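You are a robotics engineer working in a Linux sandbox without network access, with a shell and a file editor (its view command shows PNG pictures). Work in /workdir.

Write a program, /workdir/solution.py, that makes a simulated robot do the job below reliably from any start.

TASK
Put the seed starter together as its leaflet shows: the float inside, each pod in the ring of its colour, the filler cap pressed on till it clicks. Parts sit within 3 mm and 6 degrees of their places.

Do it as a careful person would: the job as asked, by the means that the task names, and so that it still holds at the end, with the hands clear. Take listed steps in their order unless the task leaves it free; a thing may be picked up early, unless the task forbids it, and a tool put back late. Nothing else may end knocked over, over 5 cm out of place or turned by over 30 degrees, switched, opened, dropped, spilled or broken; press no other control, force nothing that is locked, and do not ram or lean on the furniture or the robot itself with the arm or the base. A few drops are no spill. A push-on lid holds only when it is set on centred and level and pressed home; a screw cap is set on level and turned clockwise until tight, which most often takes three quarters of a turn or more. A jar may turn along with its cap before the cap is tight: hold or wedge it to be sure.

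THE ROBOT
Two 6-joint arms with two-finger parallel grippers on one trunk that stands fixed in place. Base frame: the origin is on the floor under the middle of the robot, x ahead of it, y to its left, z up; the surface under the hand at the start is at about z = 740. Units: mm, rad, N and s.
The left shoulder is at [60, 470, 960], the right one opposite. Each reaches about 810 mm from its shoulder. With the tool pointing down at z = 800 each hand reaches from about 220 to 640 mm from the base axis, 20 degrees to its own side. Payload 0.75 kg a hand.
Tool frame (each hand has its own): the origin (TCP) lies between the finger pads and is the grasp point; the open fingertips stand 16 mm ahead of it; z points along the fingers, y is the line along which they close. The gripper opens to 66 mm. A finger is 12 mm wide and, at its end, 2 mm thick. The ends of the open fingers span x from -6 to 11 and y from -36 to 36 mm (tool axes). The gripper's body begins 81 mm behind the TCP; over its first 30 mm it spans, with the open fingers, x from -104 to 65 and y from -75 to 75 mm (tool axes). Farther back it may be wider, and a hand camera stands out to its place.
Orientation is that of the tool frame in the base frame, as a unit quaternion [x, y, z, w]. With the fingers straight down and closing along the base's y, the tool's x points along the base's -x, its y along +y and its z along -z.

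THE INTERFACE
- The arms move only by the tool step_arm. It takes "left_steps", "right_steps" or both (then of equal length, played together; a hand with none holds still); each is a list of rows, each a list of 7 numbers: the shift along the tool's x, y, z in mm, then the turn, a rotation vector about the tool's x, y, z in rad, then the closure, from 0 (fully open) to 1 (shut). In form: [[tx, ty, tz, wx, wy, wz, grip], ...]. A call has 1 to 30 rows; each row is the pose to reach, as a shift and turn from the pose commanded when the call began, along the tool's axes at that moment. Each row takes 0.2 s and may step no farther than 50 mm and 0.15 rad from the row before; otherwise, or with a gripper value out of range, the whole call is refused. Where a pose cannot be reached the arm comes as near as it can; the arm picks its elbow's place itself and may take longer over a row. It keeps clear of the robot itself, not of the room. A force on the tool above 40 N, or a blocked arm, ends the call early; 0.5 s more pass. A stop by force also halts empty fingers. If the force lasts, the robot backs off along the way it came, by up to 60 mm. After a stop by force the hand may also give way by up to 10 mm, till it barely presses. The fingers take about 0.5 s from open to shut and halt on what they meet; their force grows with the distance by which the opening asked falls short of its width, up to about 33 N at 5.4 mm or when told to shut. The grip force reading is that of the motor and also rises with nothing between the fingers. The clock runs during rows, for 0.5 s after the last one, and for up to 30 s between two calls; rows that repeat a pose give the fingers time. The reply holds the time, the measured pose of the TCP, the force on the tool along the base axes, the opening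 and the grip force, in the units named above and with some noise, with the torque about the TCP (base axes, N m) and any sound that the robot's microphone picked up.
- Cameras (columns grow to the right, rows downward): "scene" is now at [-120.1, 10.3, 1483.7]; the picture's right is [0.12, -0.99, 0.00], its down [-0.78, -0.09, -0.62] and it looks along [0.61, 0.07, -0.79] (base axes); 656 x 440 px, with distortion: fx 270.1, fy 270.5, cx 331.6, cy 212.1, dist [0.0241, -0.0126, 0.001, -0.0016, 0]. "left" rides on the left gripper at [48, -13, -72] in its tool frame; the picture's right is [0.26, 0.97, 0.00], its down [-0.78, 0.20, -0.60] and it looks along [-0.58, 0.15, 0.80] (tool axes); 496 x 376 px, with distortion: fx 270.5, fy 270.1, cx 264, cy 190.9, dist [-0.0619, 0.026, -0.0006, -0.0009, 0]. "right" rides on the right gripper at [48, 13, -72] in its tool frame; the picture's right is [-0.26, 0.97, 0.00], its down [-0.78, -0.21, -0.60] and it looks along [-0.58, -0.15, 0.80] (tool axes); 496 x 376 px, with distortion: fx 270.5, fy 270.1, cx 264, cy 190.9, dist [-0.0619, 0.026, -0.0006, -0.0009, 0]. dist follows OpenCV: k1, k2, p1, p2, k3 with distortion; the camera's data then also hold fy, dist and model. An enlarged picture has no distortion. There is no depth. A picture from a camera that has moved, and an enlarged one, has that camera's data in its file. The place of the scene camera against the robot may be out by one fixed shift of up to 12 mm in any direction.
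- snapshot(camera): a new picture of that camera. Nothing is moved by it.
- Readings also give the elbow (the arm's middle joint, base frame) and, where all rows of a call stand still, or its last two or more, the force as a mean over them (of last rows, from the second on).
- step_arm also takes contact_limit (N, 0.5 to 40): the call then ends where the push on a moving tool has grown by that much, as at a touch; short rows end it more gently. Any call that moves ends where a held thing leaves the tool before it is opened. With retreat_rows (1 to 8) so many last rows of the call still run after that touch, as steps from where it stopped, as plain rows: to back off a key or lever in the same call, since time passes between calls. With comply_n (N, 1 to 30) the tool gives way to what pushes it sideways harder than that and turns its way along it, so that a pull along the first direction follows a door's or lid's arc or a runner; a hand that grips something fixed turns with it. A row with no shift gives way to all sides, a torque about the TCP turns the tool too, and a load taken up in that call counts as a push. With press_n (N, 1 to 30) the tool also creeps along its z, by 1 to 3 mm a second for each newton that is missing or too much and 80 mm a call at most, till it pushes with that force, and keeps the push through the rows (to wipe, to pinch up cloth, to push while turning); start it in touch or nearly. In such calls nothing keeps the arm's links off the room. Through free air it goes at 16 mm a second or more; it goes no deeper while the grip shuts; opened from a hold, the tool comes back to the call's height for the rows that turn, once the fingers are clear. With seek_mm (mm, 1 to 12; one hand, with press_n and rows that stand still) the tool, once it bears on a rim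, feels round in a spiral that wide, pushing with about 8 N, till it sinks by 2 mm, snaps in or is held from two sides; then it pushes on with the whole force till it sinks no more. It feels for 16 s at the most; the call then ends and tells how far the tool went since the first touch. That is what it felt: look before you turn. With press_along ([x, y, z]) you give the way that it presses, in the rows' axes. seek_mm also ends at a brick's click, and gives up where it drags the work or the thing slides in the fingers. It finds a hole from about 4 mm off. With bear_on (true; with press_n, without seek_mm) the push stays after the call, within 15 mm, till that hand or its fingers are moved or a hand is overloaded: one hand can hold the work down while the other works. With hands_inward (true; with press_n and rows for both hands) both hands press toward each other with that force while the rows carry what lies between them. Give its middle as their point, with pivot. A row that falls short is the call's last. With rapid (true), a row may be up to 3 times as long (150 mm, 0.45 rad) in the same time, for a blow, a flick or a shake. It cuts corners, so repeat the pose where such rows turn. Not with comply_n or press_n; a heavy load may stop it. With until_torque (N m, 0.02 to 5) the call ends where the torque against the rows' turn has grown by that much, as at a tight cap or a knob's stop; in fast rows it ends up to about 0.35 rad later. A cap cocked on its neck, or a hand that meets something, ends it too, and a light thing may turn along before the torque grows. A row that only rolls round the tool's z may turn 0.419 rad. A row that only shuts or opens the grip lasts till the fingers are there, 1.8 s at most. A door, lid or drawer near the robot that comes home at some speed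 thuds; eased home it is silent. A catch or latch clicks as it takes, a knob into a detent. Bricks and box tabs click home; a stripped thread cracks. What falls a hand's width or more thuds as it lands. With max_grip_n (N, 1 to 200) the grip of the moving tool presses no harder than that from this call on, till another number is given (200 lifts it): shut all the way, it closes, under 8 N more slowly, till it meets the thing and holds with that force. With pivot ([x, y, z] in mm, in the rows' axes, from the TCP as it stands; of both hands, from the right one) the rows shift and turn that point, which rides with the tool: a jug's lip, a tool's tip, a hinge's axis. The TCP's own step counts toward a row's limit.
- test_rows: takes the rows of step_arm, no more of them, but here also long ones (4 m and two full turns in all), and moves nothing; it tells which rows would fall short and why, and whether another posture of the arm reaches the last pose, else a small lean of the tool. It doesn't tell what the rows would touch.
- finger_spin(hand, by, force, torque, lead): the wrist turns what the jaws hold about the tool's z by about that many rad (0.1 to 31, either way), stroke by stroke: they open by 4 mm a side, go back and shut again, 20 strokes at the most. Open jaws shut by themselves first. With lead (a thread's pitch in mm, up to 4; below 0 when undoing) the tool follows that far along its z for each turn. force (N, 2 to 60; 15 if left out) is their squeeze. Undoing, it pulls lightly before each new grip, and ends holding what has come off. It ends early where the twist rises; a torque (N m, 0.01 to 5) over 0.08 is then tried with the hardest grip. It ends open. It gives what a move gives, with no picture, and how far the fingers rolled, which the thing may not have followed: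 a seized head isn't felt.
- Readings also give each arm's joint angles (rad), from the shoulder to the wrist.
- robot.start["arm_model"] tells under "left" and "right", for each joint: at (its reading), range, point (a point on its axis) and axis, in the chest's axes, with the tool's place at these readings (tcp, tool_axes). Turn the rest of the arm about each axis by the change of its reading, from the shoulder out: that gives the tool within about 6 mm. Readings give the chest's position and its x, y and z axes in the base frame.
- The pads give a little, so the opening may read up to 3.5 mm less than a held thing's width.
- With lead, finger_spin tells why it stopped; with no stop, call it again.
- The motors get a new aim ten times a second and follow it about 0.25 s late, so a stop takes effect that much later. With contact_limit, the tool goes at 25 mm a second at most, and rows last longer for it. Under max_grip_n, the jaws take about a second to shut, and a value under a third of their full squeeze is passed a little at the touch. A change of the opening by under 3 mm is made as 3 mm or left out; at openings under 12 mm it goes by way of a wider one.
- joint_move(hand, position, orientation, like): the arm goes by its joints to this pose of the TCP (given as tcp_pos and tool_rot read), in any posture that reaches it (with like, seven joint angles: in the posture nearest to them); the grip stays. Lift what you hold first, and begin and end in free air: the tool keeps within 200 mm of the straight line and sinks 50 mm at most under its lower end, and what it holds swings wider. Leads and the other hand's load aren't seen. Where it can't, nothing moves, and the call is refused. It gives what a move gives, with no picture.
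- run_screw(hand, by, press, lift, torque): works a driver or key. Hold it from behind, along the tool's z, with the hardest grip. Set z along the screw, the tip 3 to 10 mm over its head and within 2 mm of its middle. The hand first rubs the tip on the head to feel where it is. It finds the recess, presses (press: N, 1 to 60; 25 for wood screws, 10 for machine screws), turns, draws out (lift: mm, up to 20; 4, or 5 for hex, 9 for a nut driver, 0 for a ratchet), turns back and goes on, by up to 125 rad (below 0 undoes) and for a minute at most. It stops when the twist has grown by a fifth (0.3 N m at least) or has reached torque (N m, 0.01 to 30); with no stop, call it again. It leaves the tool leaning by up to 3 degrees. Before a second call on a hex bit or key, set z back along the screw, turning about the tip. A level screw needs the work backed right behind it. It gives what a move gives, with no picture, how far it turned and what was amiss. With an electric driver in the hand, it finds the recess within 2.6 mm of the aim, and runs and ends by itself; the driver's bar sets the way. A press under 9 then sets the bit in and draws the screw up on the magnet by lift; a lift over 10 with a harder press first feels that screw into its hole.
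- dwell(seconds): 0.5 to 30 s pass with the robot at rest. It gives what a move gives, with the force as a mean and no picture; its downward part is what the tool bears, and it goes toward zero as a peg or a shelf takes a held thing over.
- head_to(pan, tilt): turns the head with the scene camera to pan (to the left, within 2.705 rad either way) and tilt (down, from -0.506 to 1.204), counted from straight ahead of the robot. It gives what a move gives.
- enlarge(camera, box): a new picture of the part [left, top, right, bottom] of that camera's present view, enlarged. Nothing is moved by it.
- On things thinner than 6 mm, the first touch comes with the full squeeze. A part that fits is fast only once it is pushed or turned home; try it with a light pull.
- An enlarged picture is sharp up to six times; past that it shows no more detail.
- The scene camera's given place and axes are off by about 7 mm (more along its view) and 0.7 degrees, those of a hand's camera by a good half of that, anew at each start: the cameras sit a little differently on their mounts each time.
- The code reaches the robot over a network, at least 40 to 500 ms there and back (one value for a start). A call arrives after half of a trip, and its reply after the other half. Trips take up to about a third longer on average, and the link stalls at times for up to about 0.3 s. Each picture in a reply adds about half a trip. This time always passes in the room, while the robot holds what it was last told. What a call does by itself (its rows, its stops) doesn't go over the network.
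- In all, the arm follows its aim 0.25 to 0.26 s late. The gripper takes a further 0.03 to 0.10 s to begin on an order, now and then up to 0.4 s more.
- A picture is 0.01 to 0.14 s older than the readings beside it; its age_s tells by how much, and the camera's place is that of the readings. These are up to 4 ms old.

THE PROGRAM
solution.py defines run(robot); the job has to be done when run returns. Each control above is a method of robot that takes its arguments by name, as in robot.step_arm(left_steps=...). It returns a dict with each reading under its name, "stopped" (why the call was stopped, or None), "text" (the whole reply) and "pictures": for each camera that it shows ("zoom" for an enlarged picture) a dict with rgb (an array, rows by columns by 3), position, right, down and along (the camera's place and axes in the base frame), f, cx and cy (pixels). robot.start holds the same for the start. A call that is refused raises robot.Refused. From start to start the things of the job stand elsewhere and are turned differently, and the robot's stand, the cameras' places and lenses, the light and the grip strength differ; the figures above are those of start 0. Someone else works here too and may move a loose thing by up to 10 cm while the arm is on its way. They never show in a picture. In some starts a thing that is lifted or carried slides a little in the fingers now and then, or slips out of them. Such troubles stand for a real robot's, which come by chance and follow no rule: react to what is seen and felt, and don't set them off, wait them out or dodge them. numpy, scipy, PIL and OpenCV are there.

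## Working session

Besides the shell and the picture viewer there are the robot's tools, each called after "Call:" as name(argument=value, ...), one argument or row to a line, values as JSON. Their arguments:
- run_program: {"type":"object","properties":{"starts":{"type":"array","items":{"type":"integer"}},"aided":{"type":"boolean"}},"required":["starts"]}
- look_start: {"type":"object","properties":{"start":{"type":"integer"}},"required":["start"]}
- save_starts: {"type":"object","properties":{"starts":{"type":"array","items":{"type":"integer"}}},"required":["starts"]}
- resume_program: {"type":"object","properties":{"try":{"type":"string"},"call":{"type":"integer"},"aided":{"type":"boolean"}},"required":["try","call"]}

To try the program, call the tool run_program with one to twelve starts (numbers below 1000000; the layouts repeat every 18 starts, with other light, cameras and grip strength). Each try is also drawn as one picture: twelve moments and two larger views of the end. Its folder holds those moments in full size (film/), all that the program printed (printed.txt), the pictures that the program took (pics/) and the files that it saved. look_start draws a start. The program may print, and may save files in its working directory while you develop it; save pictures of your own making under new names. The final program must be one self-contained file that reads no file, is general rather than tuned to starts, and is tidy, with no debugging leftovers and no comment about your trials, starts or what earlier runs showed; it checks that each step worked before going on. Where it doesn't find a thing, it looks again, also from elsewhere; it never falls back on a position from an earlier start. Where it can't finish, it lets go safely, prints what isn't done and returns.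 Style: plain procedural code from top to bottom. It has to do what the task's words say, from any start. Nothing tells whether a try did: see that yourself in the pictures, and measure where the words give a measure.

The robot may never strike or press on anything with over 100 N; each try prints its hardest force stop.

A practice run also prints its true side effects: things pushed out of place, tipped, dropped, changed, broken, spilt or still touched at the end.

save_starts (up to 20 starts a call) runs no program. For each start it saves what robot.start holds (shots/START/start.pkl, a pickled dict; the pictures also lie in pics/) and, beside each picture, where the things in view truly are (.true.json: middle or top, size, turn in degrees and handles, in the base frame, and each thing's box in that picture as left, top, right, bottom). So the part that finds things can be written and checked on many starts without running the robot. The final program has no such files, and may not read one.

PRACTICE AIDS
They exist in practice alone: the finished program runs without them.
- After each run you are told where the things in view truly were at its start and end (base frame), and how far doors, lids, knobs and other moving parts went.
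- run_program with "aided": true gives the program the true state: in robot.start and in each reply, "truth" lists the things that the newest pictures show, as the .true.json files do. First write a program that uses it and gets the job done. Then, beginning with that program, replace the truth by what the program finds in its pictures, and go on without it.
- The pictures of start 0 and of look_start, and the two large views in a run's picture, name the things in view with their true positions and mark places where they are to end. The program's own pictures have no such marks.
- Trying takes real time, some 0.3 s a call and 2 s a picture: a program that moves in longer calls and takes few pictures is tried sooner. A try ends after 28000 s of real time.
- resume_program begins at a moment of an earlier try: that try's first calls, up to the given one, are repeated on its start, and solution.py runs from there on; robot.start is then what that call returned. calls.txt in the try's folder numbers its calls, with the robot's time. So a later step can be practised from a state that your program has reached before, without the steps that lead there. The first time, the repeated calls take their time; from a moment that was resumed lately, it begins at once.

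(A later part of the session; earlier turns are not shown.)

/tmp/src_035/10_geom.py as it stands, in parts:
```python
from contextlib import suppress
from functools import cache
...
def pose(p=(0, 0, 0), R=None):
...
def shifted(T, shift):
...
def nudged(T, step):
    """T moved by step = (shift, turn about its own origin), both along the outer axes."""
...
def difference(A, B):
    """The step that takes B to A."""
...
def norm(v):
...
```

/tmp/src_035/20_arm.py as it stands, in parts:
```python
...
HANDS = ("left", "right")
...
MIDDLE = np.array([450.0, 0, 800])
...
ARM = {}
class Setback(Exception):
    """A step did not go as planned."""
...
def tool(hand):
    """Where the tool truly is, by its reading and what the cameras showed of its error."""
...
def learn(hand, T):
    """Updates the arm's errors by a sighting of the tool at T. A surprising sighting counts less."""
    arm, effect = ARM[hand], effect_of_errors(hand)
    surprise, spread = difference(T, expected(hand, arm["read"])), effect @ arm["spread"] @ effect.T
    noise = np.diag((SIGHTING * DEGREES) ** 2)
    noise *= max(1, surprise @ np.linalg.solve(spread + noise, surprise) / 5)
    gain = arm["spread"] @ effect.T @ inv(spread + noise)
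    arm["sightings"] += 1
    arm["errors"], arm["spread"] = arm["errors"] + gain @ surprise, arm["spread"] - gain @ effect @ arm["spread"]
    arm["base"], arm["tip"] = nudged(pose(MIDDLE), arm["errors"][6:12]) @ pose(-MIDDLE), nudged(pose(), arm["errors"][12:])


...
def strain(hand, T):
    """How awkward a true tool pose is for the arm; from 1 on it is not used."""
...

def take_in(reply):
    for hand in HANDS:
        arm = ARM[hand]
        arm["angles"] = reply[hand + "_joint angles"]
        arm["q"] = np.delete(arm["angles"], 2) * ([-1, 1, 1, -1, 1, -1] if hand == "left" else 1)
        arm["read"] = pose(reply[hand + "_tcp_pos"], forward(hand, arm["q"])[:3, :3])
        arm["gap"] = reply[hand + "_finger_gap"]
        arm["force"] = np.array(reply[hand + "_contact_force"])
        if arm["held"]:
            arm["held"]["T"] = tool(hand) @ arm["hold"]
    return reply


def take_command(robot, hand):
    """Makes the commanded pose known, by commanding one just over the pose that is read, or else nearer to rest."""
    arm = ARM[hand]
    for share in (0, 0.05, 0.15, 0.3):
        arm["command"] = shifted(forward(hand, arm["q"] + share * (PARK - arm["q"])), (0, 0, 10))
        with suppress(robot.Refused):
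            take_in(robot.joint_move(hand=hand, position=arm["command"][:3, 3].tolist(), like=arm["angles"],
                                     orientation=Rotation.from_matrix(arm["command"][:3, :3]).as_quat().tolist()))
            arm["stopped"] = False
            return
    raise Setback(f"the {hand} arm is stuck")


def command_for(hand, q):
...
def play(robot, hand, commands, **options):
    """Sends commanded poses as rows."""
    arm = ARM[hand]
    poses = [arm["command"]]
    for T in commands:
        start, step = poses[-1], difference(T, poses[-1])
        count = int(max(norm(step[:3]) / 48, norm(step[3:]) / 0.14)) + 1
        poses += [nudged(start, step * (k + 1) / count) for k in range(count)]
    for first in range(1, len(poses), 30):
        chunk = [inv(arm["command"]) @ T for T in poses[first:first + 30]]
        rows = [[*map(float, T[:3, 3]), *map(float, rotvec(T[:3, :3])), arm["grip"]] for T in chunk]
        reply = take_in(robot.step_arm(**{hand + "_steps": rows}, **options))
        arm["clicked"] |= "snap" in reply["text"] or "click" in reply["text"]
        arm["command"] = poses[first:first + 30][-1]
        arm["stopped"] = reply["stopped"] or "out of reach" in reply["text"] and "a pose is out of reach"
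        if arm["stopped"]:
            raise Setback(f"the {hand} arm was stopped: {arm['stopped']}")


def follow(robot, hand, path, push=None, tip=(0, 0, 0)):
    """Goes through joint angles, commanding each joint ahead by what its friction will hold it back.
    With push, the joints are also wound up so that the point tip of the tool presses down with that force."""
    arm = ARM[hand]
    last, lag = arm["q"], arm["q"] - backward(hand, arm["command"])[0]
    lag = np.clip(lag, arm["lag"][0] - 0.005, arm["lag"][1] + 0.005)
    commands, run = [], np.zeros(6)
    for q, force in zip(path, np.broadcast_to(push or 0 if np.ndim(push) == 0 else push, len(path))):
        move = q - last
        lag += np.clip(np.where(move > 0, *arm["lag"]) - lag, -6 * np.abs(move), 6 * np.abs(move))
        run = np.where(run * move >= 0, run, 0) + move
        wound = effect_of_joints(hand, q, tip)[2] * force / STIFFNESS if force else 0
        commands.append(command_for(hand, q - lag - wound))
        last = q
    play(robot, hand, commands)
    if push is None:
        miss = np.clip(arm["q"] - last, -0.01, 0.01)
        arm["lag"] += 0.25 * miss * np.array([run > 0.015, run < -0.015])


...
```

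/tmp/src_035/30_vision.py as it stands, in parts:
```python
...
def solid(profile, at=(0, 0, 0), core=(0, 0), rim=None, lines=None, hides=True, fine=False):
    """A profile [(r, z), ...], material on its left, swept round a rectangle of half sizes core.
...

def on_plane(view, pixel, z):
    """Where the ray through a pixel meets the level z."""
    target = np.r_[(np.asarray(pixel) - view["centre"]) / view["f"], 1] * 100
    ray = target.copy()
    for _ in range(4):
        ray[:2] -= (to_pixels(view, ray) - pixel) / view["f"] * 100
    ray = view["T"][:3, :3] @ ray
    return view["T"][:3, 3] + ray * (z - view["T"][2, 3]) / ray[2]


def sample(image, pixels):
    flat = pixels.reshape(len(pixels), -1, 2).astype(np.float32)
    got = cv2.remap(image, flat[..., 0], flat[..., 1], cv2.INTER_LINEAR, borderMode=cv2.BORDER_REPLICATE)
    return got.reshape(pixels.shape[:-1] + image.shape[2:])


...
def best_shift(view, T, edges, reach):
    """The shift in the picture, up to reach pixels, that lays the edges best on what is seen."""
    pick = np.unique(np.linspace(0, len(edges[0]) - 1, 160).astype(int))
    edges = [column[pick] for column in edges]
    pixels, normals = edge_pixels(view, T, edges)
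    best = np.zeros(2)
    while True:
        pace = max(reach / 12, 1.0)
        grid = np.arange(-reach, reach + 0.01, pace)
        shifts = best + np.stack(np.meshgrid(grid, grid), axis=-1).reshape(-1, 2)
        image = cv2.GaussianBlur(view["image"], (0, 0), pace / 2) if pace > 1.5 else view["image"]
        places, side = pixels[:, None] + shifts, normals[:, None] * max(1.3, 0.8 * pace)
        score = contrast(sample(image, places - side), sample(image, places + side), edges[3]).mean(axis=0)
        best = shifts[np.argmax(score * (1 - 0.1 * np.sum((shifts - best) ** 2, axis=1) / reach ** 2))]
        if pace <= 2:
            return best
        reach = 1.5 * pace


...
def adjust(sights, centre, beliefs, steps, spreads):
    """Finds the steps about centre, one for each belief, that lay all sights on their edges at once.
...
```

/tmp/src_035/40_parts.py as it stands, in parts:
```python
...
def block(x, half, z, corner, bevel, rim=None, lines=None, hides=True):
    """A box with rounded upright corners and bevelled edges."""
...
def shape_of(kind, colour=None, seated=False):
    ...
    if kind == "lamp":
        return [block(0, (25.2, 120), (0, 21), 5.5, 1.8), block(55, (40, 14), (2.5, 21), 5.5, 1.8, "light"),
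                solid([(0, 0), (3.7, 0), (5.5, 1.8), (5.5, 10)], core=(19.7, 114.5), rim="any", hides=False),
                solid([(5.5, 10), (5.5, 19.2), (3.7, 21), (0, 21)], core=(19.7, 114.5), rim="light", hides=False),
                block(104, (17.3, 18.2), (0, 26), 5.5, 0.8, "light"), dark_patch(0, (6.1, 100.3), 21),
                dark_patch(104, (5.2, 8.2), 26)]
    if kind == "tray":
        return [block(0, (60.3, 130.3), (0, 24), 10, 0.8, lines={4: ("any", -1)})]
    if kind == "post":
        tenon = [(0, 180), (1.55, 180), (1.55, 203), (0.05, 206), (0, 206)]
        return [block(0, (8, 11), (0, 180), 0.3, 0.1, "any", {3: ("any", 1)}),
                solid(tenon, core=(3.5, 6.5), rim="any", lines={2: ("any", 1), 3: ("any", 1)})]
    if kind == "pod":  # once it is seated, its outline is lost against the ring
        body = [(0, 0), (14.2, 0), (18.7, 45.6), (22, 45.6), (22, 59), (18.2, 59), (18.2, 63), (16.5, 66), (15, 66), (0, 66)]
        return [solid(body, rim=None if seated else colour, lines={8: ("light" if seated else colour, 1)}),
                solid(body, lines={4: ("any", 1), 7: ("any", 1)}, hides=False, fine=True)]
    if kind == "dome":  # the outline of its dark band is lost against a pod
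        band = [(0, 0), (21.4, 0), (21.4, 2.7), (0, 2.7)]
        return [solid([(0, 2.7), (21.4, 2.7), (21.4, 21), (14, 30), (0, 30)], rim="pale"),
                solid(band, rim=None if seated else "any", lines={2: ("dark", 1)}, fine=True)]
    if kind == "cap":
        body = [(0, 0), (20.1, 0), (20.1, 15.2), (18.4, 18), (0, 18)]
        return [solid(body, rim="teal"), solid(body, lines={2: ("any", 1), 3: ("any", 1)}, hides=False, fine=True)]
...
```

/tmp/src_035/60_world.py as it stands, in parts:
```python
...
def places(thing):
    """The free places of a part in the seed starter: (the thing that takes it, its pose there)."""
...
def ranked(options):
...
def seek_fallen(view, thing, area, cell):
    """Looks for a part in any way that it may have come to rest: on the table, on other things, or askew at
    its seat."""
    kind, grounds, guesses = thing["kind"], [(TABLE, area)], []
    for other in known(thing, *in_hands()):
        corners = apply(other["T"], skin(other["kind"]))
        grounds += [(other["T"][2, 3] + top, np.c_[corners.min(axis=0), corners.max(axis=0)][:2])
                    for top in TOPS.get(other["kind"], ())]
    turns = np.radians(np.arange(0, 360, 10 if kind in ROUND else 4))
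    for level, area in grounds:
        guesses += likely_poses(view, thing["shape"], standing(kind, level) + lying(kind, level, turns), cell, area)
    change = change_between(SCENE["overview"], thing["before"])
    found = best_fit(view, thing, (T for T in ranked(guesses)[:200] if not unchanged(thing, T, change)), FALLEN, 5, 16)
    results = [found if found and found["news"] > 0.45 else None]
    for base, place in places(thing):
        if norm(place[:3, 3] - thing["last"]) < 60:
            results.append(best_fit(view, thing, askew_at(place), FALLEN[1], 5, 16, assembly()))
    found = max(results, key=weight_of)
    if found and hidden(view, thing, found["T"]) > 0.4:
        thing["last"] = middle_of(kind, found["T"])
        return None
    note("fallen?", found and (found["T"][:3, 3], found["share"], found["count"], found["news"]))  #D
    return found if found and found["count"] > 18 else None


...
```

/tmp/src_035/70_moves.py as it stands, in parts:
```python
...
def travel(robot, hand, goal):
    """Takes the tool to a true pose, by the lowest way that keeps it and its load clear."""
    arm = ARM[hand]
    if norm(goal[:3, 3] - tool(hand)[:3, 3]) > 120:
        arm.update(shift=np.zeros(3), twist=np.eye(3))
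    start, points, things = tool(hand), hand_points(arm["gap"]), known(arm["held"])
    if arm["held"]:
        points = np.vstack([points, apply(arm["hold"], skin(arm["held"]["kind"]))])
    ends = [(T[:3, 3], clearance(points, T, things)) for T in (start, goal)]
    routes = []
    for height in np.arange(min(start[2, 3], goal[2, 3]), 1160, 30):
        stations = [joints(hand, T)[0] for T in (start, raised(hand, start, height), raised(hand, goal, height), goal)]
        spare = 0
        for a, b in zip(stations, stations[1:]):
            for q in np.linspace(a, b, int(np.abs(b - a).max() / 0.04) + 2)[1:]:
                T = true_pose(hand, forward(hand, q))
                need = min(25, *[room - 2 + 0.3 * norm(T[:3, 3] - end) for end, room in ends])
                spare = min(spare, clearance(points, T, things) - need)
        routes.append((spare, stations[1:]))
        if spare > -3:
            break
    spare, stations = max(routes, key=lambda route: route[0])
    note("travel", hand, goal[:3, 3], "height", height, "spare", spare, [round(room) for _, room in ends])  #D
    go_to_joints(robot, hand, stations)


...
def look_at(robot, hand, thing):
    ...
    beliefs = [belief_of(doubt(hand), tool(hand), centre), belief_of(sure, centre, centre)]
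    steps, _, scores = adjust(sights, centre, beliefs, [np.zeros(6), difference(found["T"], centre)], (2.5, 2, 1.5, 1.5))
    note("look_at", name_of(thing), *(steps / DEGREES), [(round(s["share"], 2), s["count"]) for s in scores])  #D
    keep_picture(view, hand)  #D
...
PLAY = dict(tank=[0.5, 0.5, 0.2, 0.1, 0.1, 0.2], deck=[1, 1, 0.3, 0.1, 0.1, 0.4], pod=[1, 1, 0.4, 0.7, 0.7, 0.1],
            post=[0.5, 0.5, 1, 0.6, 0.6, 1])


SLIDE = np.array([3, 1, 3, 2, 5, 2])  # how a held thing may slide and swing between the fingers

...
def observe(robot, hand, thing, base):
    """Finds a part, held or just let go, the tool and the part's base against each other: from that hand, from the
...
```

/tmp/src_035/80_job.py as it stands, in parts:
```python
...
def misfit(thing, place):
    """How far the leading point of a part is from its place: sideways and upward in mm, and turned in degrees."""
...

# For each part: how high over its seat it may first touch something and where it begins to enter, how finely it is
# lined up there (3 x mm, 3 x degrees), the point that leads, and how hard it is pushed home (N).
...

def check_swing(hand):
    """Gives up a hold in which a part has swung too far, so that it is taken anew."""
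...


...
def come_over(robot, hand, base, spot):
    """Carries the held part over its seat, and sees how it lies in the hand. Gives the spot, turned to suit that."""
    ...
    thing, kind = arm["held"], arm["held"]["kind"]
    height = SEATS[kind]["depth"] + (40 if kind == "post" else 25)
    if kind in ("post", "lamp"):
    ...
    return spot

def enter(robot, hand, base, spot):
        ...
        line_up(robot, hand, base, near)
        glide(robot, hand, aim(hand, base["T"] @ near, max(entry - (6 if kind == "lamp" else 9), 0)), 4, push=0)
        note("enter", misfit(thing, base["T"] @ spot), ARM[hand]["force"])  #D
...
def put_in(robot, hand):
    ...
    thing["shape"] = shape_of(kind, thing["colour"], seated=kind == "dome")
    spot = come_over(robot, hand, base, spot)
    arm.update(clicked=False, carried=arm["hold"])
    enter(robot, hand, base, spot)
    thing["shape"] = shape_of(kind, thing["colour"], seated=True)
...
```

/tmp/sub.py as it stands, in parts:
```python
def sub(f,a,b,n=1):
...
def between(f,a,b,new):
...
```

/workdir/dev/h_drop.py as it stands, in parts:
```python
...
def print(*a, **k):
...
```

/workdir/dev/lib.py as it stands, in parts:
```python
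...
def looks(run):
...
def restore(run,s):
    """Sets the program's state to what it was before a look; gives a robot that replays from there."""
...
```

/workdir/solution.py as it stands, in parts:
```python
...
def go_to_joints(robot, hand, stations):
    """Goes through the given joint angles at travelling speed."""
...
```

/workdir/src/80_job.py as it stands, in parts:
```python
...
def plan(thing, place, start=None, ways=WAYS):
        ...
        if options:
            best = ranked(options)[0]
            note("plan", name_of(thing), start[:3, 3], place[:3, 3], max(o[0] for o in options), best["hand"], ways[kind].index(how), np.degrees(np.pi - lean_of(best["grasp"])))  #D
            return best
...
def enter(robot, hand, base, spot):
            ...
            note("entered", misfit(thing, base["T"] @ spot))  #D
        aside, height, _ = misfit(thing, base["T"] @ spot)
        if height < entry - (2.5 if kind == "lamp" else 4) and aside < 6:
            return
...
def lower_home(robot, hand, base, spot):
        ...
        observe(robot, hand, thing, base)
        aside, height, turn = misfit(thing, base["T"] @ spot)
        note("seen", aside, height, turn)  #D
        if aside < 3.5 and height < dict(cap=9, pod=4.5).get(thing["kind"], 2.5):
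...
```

```bash
cd /workdir && python3 - <<'E'
exec(open('/tmp/sub.py').read())
# stops
sub('20_arm.py','''def take_in(reply):
    for hand in HANDS:
        arm = ARM[hand]
''','''def take_in(reply):
    """Keeps the readings of a reply. After a stop, which either hand may cause, the commanded poses are unknown."""
    for hand in HANDS:
        arm = ARM[hand]
        arm["stopped"] = arm["stopped"] or reply["stopped"] or "out of reach" in reply["text"] and "out of reach"
        arm["clicked"] |= "snap" in reply["text"] or "click" in reply["text"]
''')
sub('20_arm.py','''            arm["held"]["T"] = tool(hand) @ arm["hold"]
    return reply
''','''            arm["held"]["T"] = tool(hand) @ arm["hold"]
''')
between('20_arm.py','        with suppress(robot.Refused):','    raise Setback(f"the {hand} arm is stuck")','''        with suppress(robot.Refused):
            reply = robot.joint_move(hand=hand, position=arm["command"][:3, 3].tolist(), like=arm["angles"],
                                     orientation=Rotation.from_matrix(arm["command"][:3, :3]).as_quat().tolist())
            arm["stopped"] = False
            take_in(reply)
        if not arm["stopped"]:
            return
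''')
between('20_arm.py','        reply = take_in(robot.step_arm(','def follow(','''        if not arm["stopped"]:
            take_in(robot.step_arm(**{hand + "_steps": rows}, **options))
            arm["command"] = poses[first:first + 30][-1]
        if arm["stopped"]:
            raise Setback(f"a move of the {hand} arm fell short: {arm['stopped']}")


''')
# probe
between('80_job.py','# For each part: how high over its seat','def check_swing','''# For each part: how high over its seat it may first touch something, where it begins to enter, and to where it is
# lowered to tell whether it does; how finely it is lined up (3 x mm, 3 x degrees), the point that leads, and how hard
# it is pushed home (N).
SEATS = {
    "float": dict(depth=16, entry=16, probe=7, leeway=[1.0, 1.0, 2.5, 1.5, 1.5, 3], tip=(0, 0, 0), push=3),
    "deck": dict(depth=31, entry=8, probe=0, leeway=[0.9, 0.9, 2.5, 0.8, 0.8, 0.35], tip=(0, 0, 0), push=5),
    "cap": dict(depth=11, entry=11, probe=2, leeway=[0.9, 0.9, 2.5, 2.5, 2.5, 3], tip=(0, 0, 0), push=2),
    "pod": dict(depth=46, entry=46, probe=33, leeway=[2.0, 2.0, 3.0, 2.5, 2.5, 3], tip=(0, 0, 10), push=3),
    "dome": dict(depth=18, entry=8, probe=0, leeway=[1.0, 1.0, 2.5, 2.5, 2.5, 3], tip=(0, 0, 0), push=3),
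    "post": dict(depth=37, entry=37, probe=25, leeway=[0.9, 0.9, 2.5, 0.8, 0.8, 1.5], tip=(0, 0, 0), push=2),
    "lamp": dict(depth=26, entry=26, probe=20, leeway=[0.8, 0.8, 2.5, 1.0, 1.0, 1.0], tip=(104, 0, 0), push=3),
}


''')
sub('80_job.py','max(entry - (6 if kind == "lamp" else 9), 0)), 4, push=0)','SEATS[kind]["probe"]), 4, push=0)')
# post
between('40_parts.py','    if kind == "post":','    if kind == "pod":','''    if kind == "post":  # at its socket, the edges of its foot are lost among those of the socket
        shaft = [(0, 0), (0.3, 0), (0.3, 179.9), (0.2, 180), (0, 180)][seated:]
        tenon = [(0, 180), (1.55, 180), (1.55, 203), (0.05, 206), (0, 206)]
        return [block(0, (8, 11), (0, 180), 0.3, 0.1, lines={3: ("any", 1)}),
                solid(shaft, core=(7.7, 10.7), rim="any", hides=False),
                solid(tenon, core=(3.5, 6.5), rim="any", lines={2: ("any", 1), 3: ("any", 1)})]
''')
sub('80_job.py','(40 if kind == "post" else 25)','(60 if kind == "post" else 25)')
sub('80_job.py','''    spot = come_over(robot, hand, base, spot)
''','''    spot = come_over(robot, hand, base, spot)
    thing["shape"] = shape_of(kind, thing["colour"], seated=kind in ("dome", "post"))
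''')
E
grep -n "take_in(" src/*.py dev/*.py; grep -n "def play" -A22 src/20_arm.py; python3 - <<'E'
import pickle
s,L=pickle.load(open('/workdir/runs/035_start97/log.pkl','rb'))
print(s.keys(), repr(s['stopped']), s['text'][:300])
print([ (n,r['stopped'],r['text'][:100]) for n,k,r in L if n=='head_to'])
E
```

```text
src/20_arm.py:124:def take_in(reply):
src/20_arm.py:148:            take_in(reply)
src/20_arm.py:174:            take_in(robot.step_arm(**{hand + "_steps": rows}, **options))
src/60_world.py:398:    take_in(robot.head_to(pan=pan, tilt=0.85))
src/80_job.py:557:    take_in(robot.start)
dev/h_drop.py:18:                take_in(robot.step_arm(**{hand + "_steps": rows}))
dev/h_drop.py:21:            take_in(robot.step_arm(**{hand + "_steps": [[0, 0, 0, 0, 0, 0, 1.0]]}))
dev/hooks.py:80:        take_in(robot.start)
dev/resurvey.py:11:    take_in([x[2] for x in r.L[:k0] if 'left_tcp_pos' in x[2]][-1]);r.i=k0;SCENE['overview']=overview(r)
dev/resurvey.py:12:    take_in([x[2] for x in r.L[:k] if 'left_tcp_pos' in x[2]][-1]);r.i=k
162:def play(robot, hand, commands, **options):
163-    """Sends commanded poses as rows."""
164-    arm = ARM[hand]
165-    poses = [arm["command"]]
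166-    for T in commands:
167-        start, step = poses[-1], difference(T, poses[-1])
168-        count = int(max(norm(step[:3]) / 48, norm(step[3:]) / 0.14)) + 1
169-        poses += [nudged(start, step * (k + 1) / count) for k in range(count)]
170-    for first in range(1, len(poses), 30):
171-        chunk = [inv(arm["command"]) @ T for T in poses[first:first + 30]]
172-        rows = [[*map(float, T[:3, 3]), *map(float, rotvec(T[:3, :3])), arm["grip"]] for T in chunk]
173-        if not arm["stopped"]:
174-            take_in(robot.step_arm(**{hand + "_steps": rows}, **options))
175-            arm["command"] = poses[first:first + 30][-1]
176-        if arm["stopped"]:
177-            raise Setback(f"a move of the {hand} arm fell short: {arm['stopped']}")
178-
179-
180-def follow(robot, hand, path, push=None, tip=(0, 0, 0)):
181-    """Goes through joint angles, commanding each joint ahead by what its friction will hold it back.
182-    With push, the joints are also wound up so that the point tip of the tool presses down with that force."""
183-    arm = ARM[hand]
184-    last, lag = arm["q"], arm["q"] - backward(hand, arm["command"])[0]
dict_keys(['stopped', 'text', 'clock', 'left_tcp_pos', 'left_tool_rot', 'left_contact_force', 'left_moment', 'left_finger_gap', 'left_gripper_force', 'left_joint angles', 'left_elbow', 'right_tcp_pos', 'right_tool_rot', 'right_contact_force', 'right_moment', 'right_finger_gap', 'right_gripper_force', 'right_joint angles', 'right_elbow', 'chest position', 'chest axes', 'head pan, tilt', 'pictures', 'arm_model']) None clock: 0.0
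left_tcp_pos: [377.7, 176.5, 1004.2]
left_tool_rot: [0.002, 1.0, 0.006, -0.007]
left_contact_force: [0.7, 0.7, 0.3]
left_moment: [0.01, -0.01, -0.03]
left_finger_gap: 65.9
left_gripper_force: 0.0
left_joint angles: [0.745, 0.271, 0.0, 1.398, 0.0, 1.492, 0.742]
left_elbow: [160.9, 377.2, 1
[('head_to', None, 'clock: 12.2\nleft_tcp_pos: [469.2, 469.2, 1045.8]\nleft_tool_rot: [-0.001, 0.999, -0.001, 0.05]\nleft_c')]
```

```bash
cd /workdir && python3 - <<'E'
import glob,pickle,re
from collections import Counter
C=Counter()
for d in sorted(glob.glob('runs/0[23]*_start*')):
    try:s,L=pickle.load(open(d+'/log.pkl','rb'))
    except Exception:continue
    for n,k,r in L:
        if n in('snapshot','enlarge'):continue
        for l in r['text'].split('\n'):
            if not l.startswith(("clock", "left_", "right_", "chest", "head")):C[n,re.sub(r'[-\d.]+','#',l)[:170]]+=1
for k,c in C.most_common(40):print(c,k)
E
cat > /tmp/t24.py <<'E'
exec(open('/workdir/dev/lib.py').read())
def note(*a):pass
_so=shape_of
for run in sys.argv[1:]:
    S=[s for s in looks(run) if s['name']=='observe' and s['things'][s['args'][0]]['kind']=='post']
    r,hand,args=restore(run,S[0]);T=tool(hand)
    out=['strain %.2f %.2f'%(strain(hand,T),strain(hand,shifted(T,(0,0,20))))]
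    for s in S[1:4]:
        res=[]
        for seated in (False,True):
            r,hand,args=restore(run,s);args[0]['shape']=shape_of('post',None,seated or s['things'][s['args'][0]]['shape'][1].get('seated',False))
            b=args[0]['T'][:3,3].copy()
            try:observe(r,hand,*args)
            except Setback as e:out.append(str(e))
            res.append(args[0]['T'][:3,3]-b)
        out.append(' '.join(np.array2string(x,precision=1) for x in res))
    print(run,' | '.join(out),flush=True)
E
python3 /tmp/t24.py 035_start89 034_start77 034_start79 034_start80 034_start84 035_start87 035_start94 035_start98
```

```text
27239 ('step_arm', "right joints allow a turn about the tool's z of: [#, #]")
6449 ('step_arm', "left joints allow a turn about the tool's z of: [#, #]")
1428 ('step_arm', 'stops so far: #, the hardest at # N')
95 ('step_arm', 'heard: snap')
29 ('step_arm', 'stopped in row # (right hand): the held thing left the tool; the commanded pose is now the measured one')
27 ('step_arm', 'heard: thud')
10 ('joint_move', 'stops so far: #, the hardest at # N')
9 ('step_arm', 'stopped in row # (right hand): the force on the tool passed its limit at # N (the readings are from after the stop); the commanded pose is now the measured one')
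6 ('step_arm', 'stopped in row # (left hand): the held thing left the tool; the commanded pose is now the measured one')
6 ('step_arm', 'left hand out of reach, approached as far as the arm can: row # (row #: joint # at its end (# is at the shoulder); short by # mm and # rad)')
6 ('step_arm', 'the right forearm leant on something, up to # N')
5 ('step_arm', "right hand out of reach, approached as far as the arm can: row # (row #: the arm can't take that pose from this posture; short by # mm and # rad)")
1 ('step_arm', 'stopped in row # (left hand): the force on the tool passed its limit at # N (the readings are from after the stop); the commanded pose is now the measured one')
1 ('step_arm', 'heard: thud, thud')
035_start89 strain 0.80 0.87 | [ 0.1 -0.3 -6.4] [-0.   0.3  0. ] | [-2.1  0.1 -2.1] [0.1 0.7 0.1] | [ 2.4  0.9 -3. ] [2.9 0.8 0.1]
034_start77 strain 0.81 0.89 | [-1.2  0.3  1. ] [-1.3  0.2 -1.4] | [ 6.4  0.8 -0.1] [ 5.8  0.8 -0.5] | [-0.1 -0.  -0. ] [-0.6 -0.1 -0.9]
034_start79 strain 0.89 0.97 | [-0.5  0.7  0.4] [-0.4  0.7  2. ] | [0.1 0.2 3.1] [0.1 0.2 3.1] | [-2.3  0.7 -4.8] [-2.3  0.7 -4.8]
034_start80 strain 0.81 0.89 | [-0.4 -0.4  1. ] [-0.4 -0.3  0. ] | [-0.1  0.3  0.8] [-0.2  0.3 -0. ] | [-0.6  1.4 -0. ] [-0.6  1.4 -0. ]
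034_start84 strain 0.79 0.87 | [-0.4  0.8 -2.1] [0.1 0.6 3.6] | [ 0.2 -0.4  0.1] [-0.  -0.4 -1.1] | [-0.5  0.2 -1.1] [-0.5  0.2 -1.1]
035_start87 strain 0.82 0.89 | [-0.1  0.2  0.1] [-0.3  0.3 -1.5] | [-0.5  0.5  0.6] [-0.5  0.5  0.6] | [ 1.   1.5 -2.5] [ 1.   1.5 -2.5]
035_start94 strain 0.89 0.97 | [-0.   0.4  0.3] [-0.1  0.5 -0.8] | [14.2 -0.4 -2. ] [14.2 -0.4 -2. ] | [ 1.8 -1.8 -0.1] [ 1.8 -1.8 -0.1]
035_start98 strain 0.87 0.95 | [-0.8  0.4  1.3] [-1.1  0.3 -0.5] | [ 0.1 -0.6 -0.2] [ 0.1 -0.6 -0.4] | [-0.   0.  -0.8] [-0.   0.  -0.8]
```

```bash
cd /workdir && grep -n "leant" runs/*/notes.txt | cut -c1-260; grep -c "out of reach" runs/0[23]*/notes.txt | grep -v ":0"
```

```text
runs/024_start53/notes.txt:979:[900 1498s] !! step_arm None (the right forearm leant on something, up to 5 N)
runs/024_start53/notes.txt:987:[904 1506s] !! step_arm None (the right forearm leant on something, up to 8 N)
runs/024_start53/notes.txt:996:[908 1511s] !! step_arm None (the right forearm leant on something, up to 6 N)
runs/024_start53/notes.txt:1154:[1051 1925s] !! step_arm stopped in row 17 (right hand): the force on the tool passed its limit at 40 N (the readings are from after the stop); the commanded pose is now the measured one (the right forearm leant on something, up
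runs/024_start53/notes.txt:1169:[1064 1966s] !! step_arm None (the right forearm leant on something, up to 14 N)
runs/024_start53/notes.txt:1175:[1066 1972s] !! step_arm None (the right forearm leant on something, up to 11 N)
runs/021_start30/notes.txt:4
runs/023_start41/notes.txt:1
runs/023_start43/notes.txt:5
runs/024_start27/notes.txt:2
```

```bash
cd /workdir && sed -n 972,984p runs/024_start53/notes.txt | cut -c1-200; python3 /tmp/d1.py 024_start53 893 901 | cut -c1-200
```

```text
[896 1490s] down (6.76 17.33 2.60) [-4.2 -2.8 17.7]
[897 1490s] assembly [-0.1 -0.1 -0.0 0.0 0.0 0.0] 0.76 0.77 1.01 False
[898 1490s] locate 1 [1.6 0.5] [0.0 0.0 0.0 0.0 0.0 0.0] 0.00 0
[899 1490s] locate 1 [0.8 0.3] [-0.2 0.0 0.2 -0.0 0.0 0.0] 0.84 341
[899 1490s]   slides (76)
[899 1490s] observe [-0.3 -3.8 0.1 -1.2 -0.1 0.4] [0.1 -0.2 0.8 -0.2 0.1 1.3] [-0.0 -0.0 -0.0 -0.0 0.0 -0.0] ((0.81 123) (0.96 54) (0.94 15) (0.00 0) (0.77 1282) (0.78 299))
[899 1490s] seen 0.65 18.14 3.24
[900 1498s] !! step_arm None (the right forearm leant on something, up to 5 N)
[900 1498s] down (3.51 16.76 1.66) [-5.6 -2.6 7.2]
[901 1498s] assembly [-0.9 -0.0 -0.0 0.0 0.0 -0.5] 0.65 0.77 1.20 False
[902 1498s] locate 1 [1.2 0.4] [0.0 0.0 0.0 0.0 0.0 0.0] 0.00 0
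[903 1498s] locate 1 [0.8 0.3] [-0.3 0.4 -0.2 0.0 0.0 0.3] 0.84 342
[903 1498s]   slides (55)
895 step_arm {} 6 [ 29.19   5.4  -18.05  -0.01   0.02   0.01   1.  ]
     1490.2 [408.3  15.2 928.5] [-4.2 -2.8 17.7] [-0.18  0.14 -0.15] 15.1 32.9 [0.731, 1.176, 0.0, 1.227, 2.428, 1.777, -2.525] 
899 step_arm {} 18 [-6.91  0.16  7.86  0.02 -0.03 -0.04  1.  ]
     1498.1 [405.4  17.1 927.1] [-5.6 -2.6  7.2] [0.07 0.16 0.  ] 15.1 33.2 [0.745, 1.173, 0.0, 1.246, 2.457, 1.778, -2.562] 
```

```bash
cd /workdir && grep -l on_plane dev/*.py /tmp/*.py 2>/dev/null | head; python3 - <<'E'
exec(open('/tmp/sub.py').read())
between('30_vision.py','def on_plane(','def sample(','')
sub('60_world.py','''    for base, place in places(thing):
        if norm(place[:3, 3] - thing["last"]) < 60:''','''    for _, place in places(thing):
        if norm(place[:3, 3] - thing["last"]) < 60:''')
sub('70_moves.py','''    spare, stations = max(routes, key=lambda route: route[0])
''','''    spare, stations = max(routes, key=lambda route: route[0])  #D
''')
sub('70_moves.py','''    go_to_joints(robot, hand, stations)
''','''    go_to_joints(robot, hand, ranked(routes)[0])
''')
sub('80_job.py','''            best = ranked(options)[0]
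''','''            best = ranked(options)[0]  #D
''')
sub('80_job.py','''            return best
''','''            return ranked(options)[0]
''')
sub('80_job.py','''        aside, height, turn = misfit(thing, base["T"] @ spot)
        note("seen", aside, height, turn)  #D''','''        aside, height, _ = misfit(thing, base["T"] @ spot)
        note("seen", aside, height, _)  #D''')
sub('20_arm.py','''    arm["base"], arm["tip"] = nudged(pose(MIDDLE), arm["errors"][6:12]) @ pose(-MIDDLE), nudged(pose(), arm["errors"][12:])
''','''    arm["base"] = nudged(pose(MIDDLE), arm["errors"][6:12]) @ pose(-MIDDLE)
    arm["tip"] = nudged(pose(), arm["errors"][12:])
''')
sub('40_parts.py','''(22, 59), (18.2, 59), (18.2, 63), (16.5, 66), (15, 66), (0, 66)]''','''(22, 59),
                (18.2, 59), (18.2, 63), (16.5, 66), (15, 66), (0, 66)]''')
sub('70_moves.py','''    steps, _, scores = adjust(sights, centre, beliefs, [np.zeros(6), difference(found["T"], centre)], (2.5, 2, 1.5, 1.5))
''','''    steps = [np.zeros(6), difference(found["T"], centre)]
    steps, _, scores = adjust(sights, centre, beliefs, steps, (2.5, 2, 1.5, 1.5))
''')
sub('70_moves.py','''            post=[0.5, 0.5, 1, 0.6, 0.6, 1])


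SLIDE''','''            post=[0.5, 0.5, 1, 0.6, 0.6, 1])
SLIDE''')
sub('10_geom.py','from contextlib import suppress','''"""Puts the seed starter together in its leaflet's order: float, deck, filler cap, pods, domes, post, lamp.

Every part is found by laying an edge model of it on the pictures. The same fits tell where the soft arms truly are.
Before each step the head checks the whole table, so a part that was moved or has fallen is found and taken anew.
"""
from contextlib import suppress''')
s=open('/workdir/src/20_arm.py').read()
if not s.endswith('\n\n'):open('/workdir/src/20_arm.py','w').write(s+'\n')
E
dev/build.sh final; awk 'length>120 {print FNR": "length}' solution.py; grep -n -B3 '^# ------' solution.py | cut -c1-100; dev/build.sh; rm -rf /tmp/src_036; cp -r src /tmp/src_036
```

```text
14-from scipy.spatial import cKDTree
15-from scipy.spatial.transform import Rotation
16-
17:# ---------------------------------------------------------------- poses (4 x 4 matrices, mm)
--
88-    return float(np.linalg.norm(v))
89-
90-
91:# ---------------------------------------------------------------- the arms
--
332-    ARM[hand]["grip"] = float(np.clip(1 - gap / 66, 0, 1))
333-    play(robot, hand, [ARM[hand]["command"]] * (1 if gap else 3), max_grip_n=force)
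334-
335:# ---------------------------------------------------------------- solids and their visible edge
--
449-    return blocked
450-
451-
452:# ---------------------------------------------------------------- pictures
--
676-    return max([far, *near], key=weight_of)
677-
678-
679:# ---------------------------------------------------------------- the parts (origin under the m
--
782-                       ((30, -28, -100), (68, 28, -64)), ((-45, -45, -230), (45, 45, -111))]]
783-
784-
785:# ---------------------------------------------------------------- taking pictures
--
898-    ARM[hand]["ready"] = True
899-
900-
901:# ---------------------------------------------------------------- where the things are
--
1378-        check_domes(robot)
1379-
1380-
1381:# ---------------------------------------------------------------- moving clear of things
--
1469-    return bool(options)
1470-
1471-
1472:# ---------------------------------------------------------------- looking from the hand
--
1686-        move_along(group, motion)
1687-
1688-
1689:# ---------------------------------------------------------------- taking a part
--
1819-    glide(robot, hand, tool(hand) @ pose((0, 0, -BACK)), 15)
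1820-
1821-
1822:# ---------------------------------------------------------------- setting a part in its place
```

```bash
cd /workdir && echo >> src/20_arm.py && dev/build.sh && grep -n -B3 '^# ------.*solids' solution.py | cut -c1-80 && cp src/* /tmp/src_036/
```

```text
334-    play(robot, hand, [ARM[hand]["command"]] * (1 if gap else 3), max_grip_n
335-
336-
337:# ---------------------------------------------------------------- solids an
```

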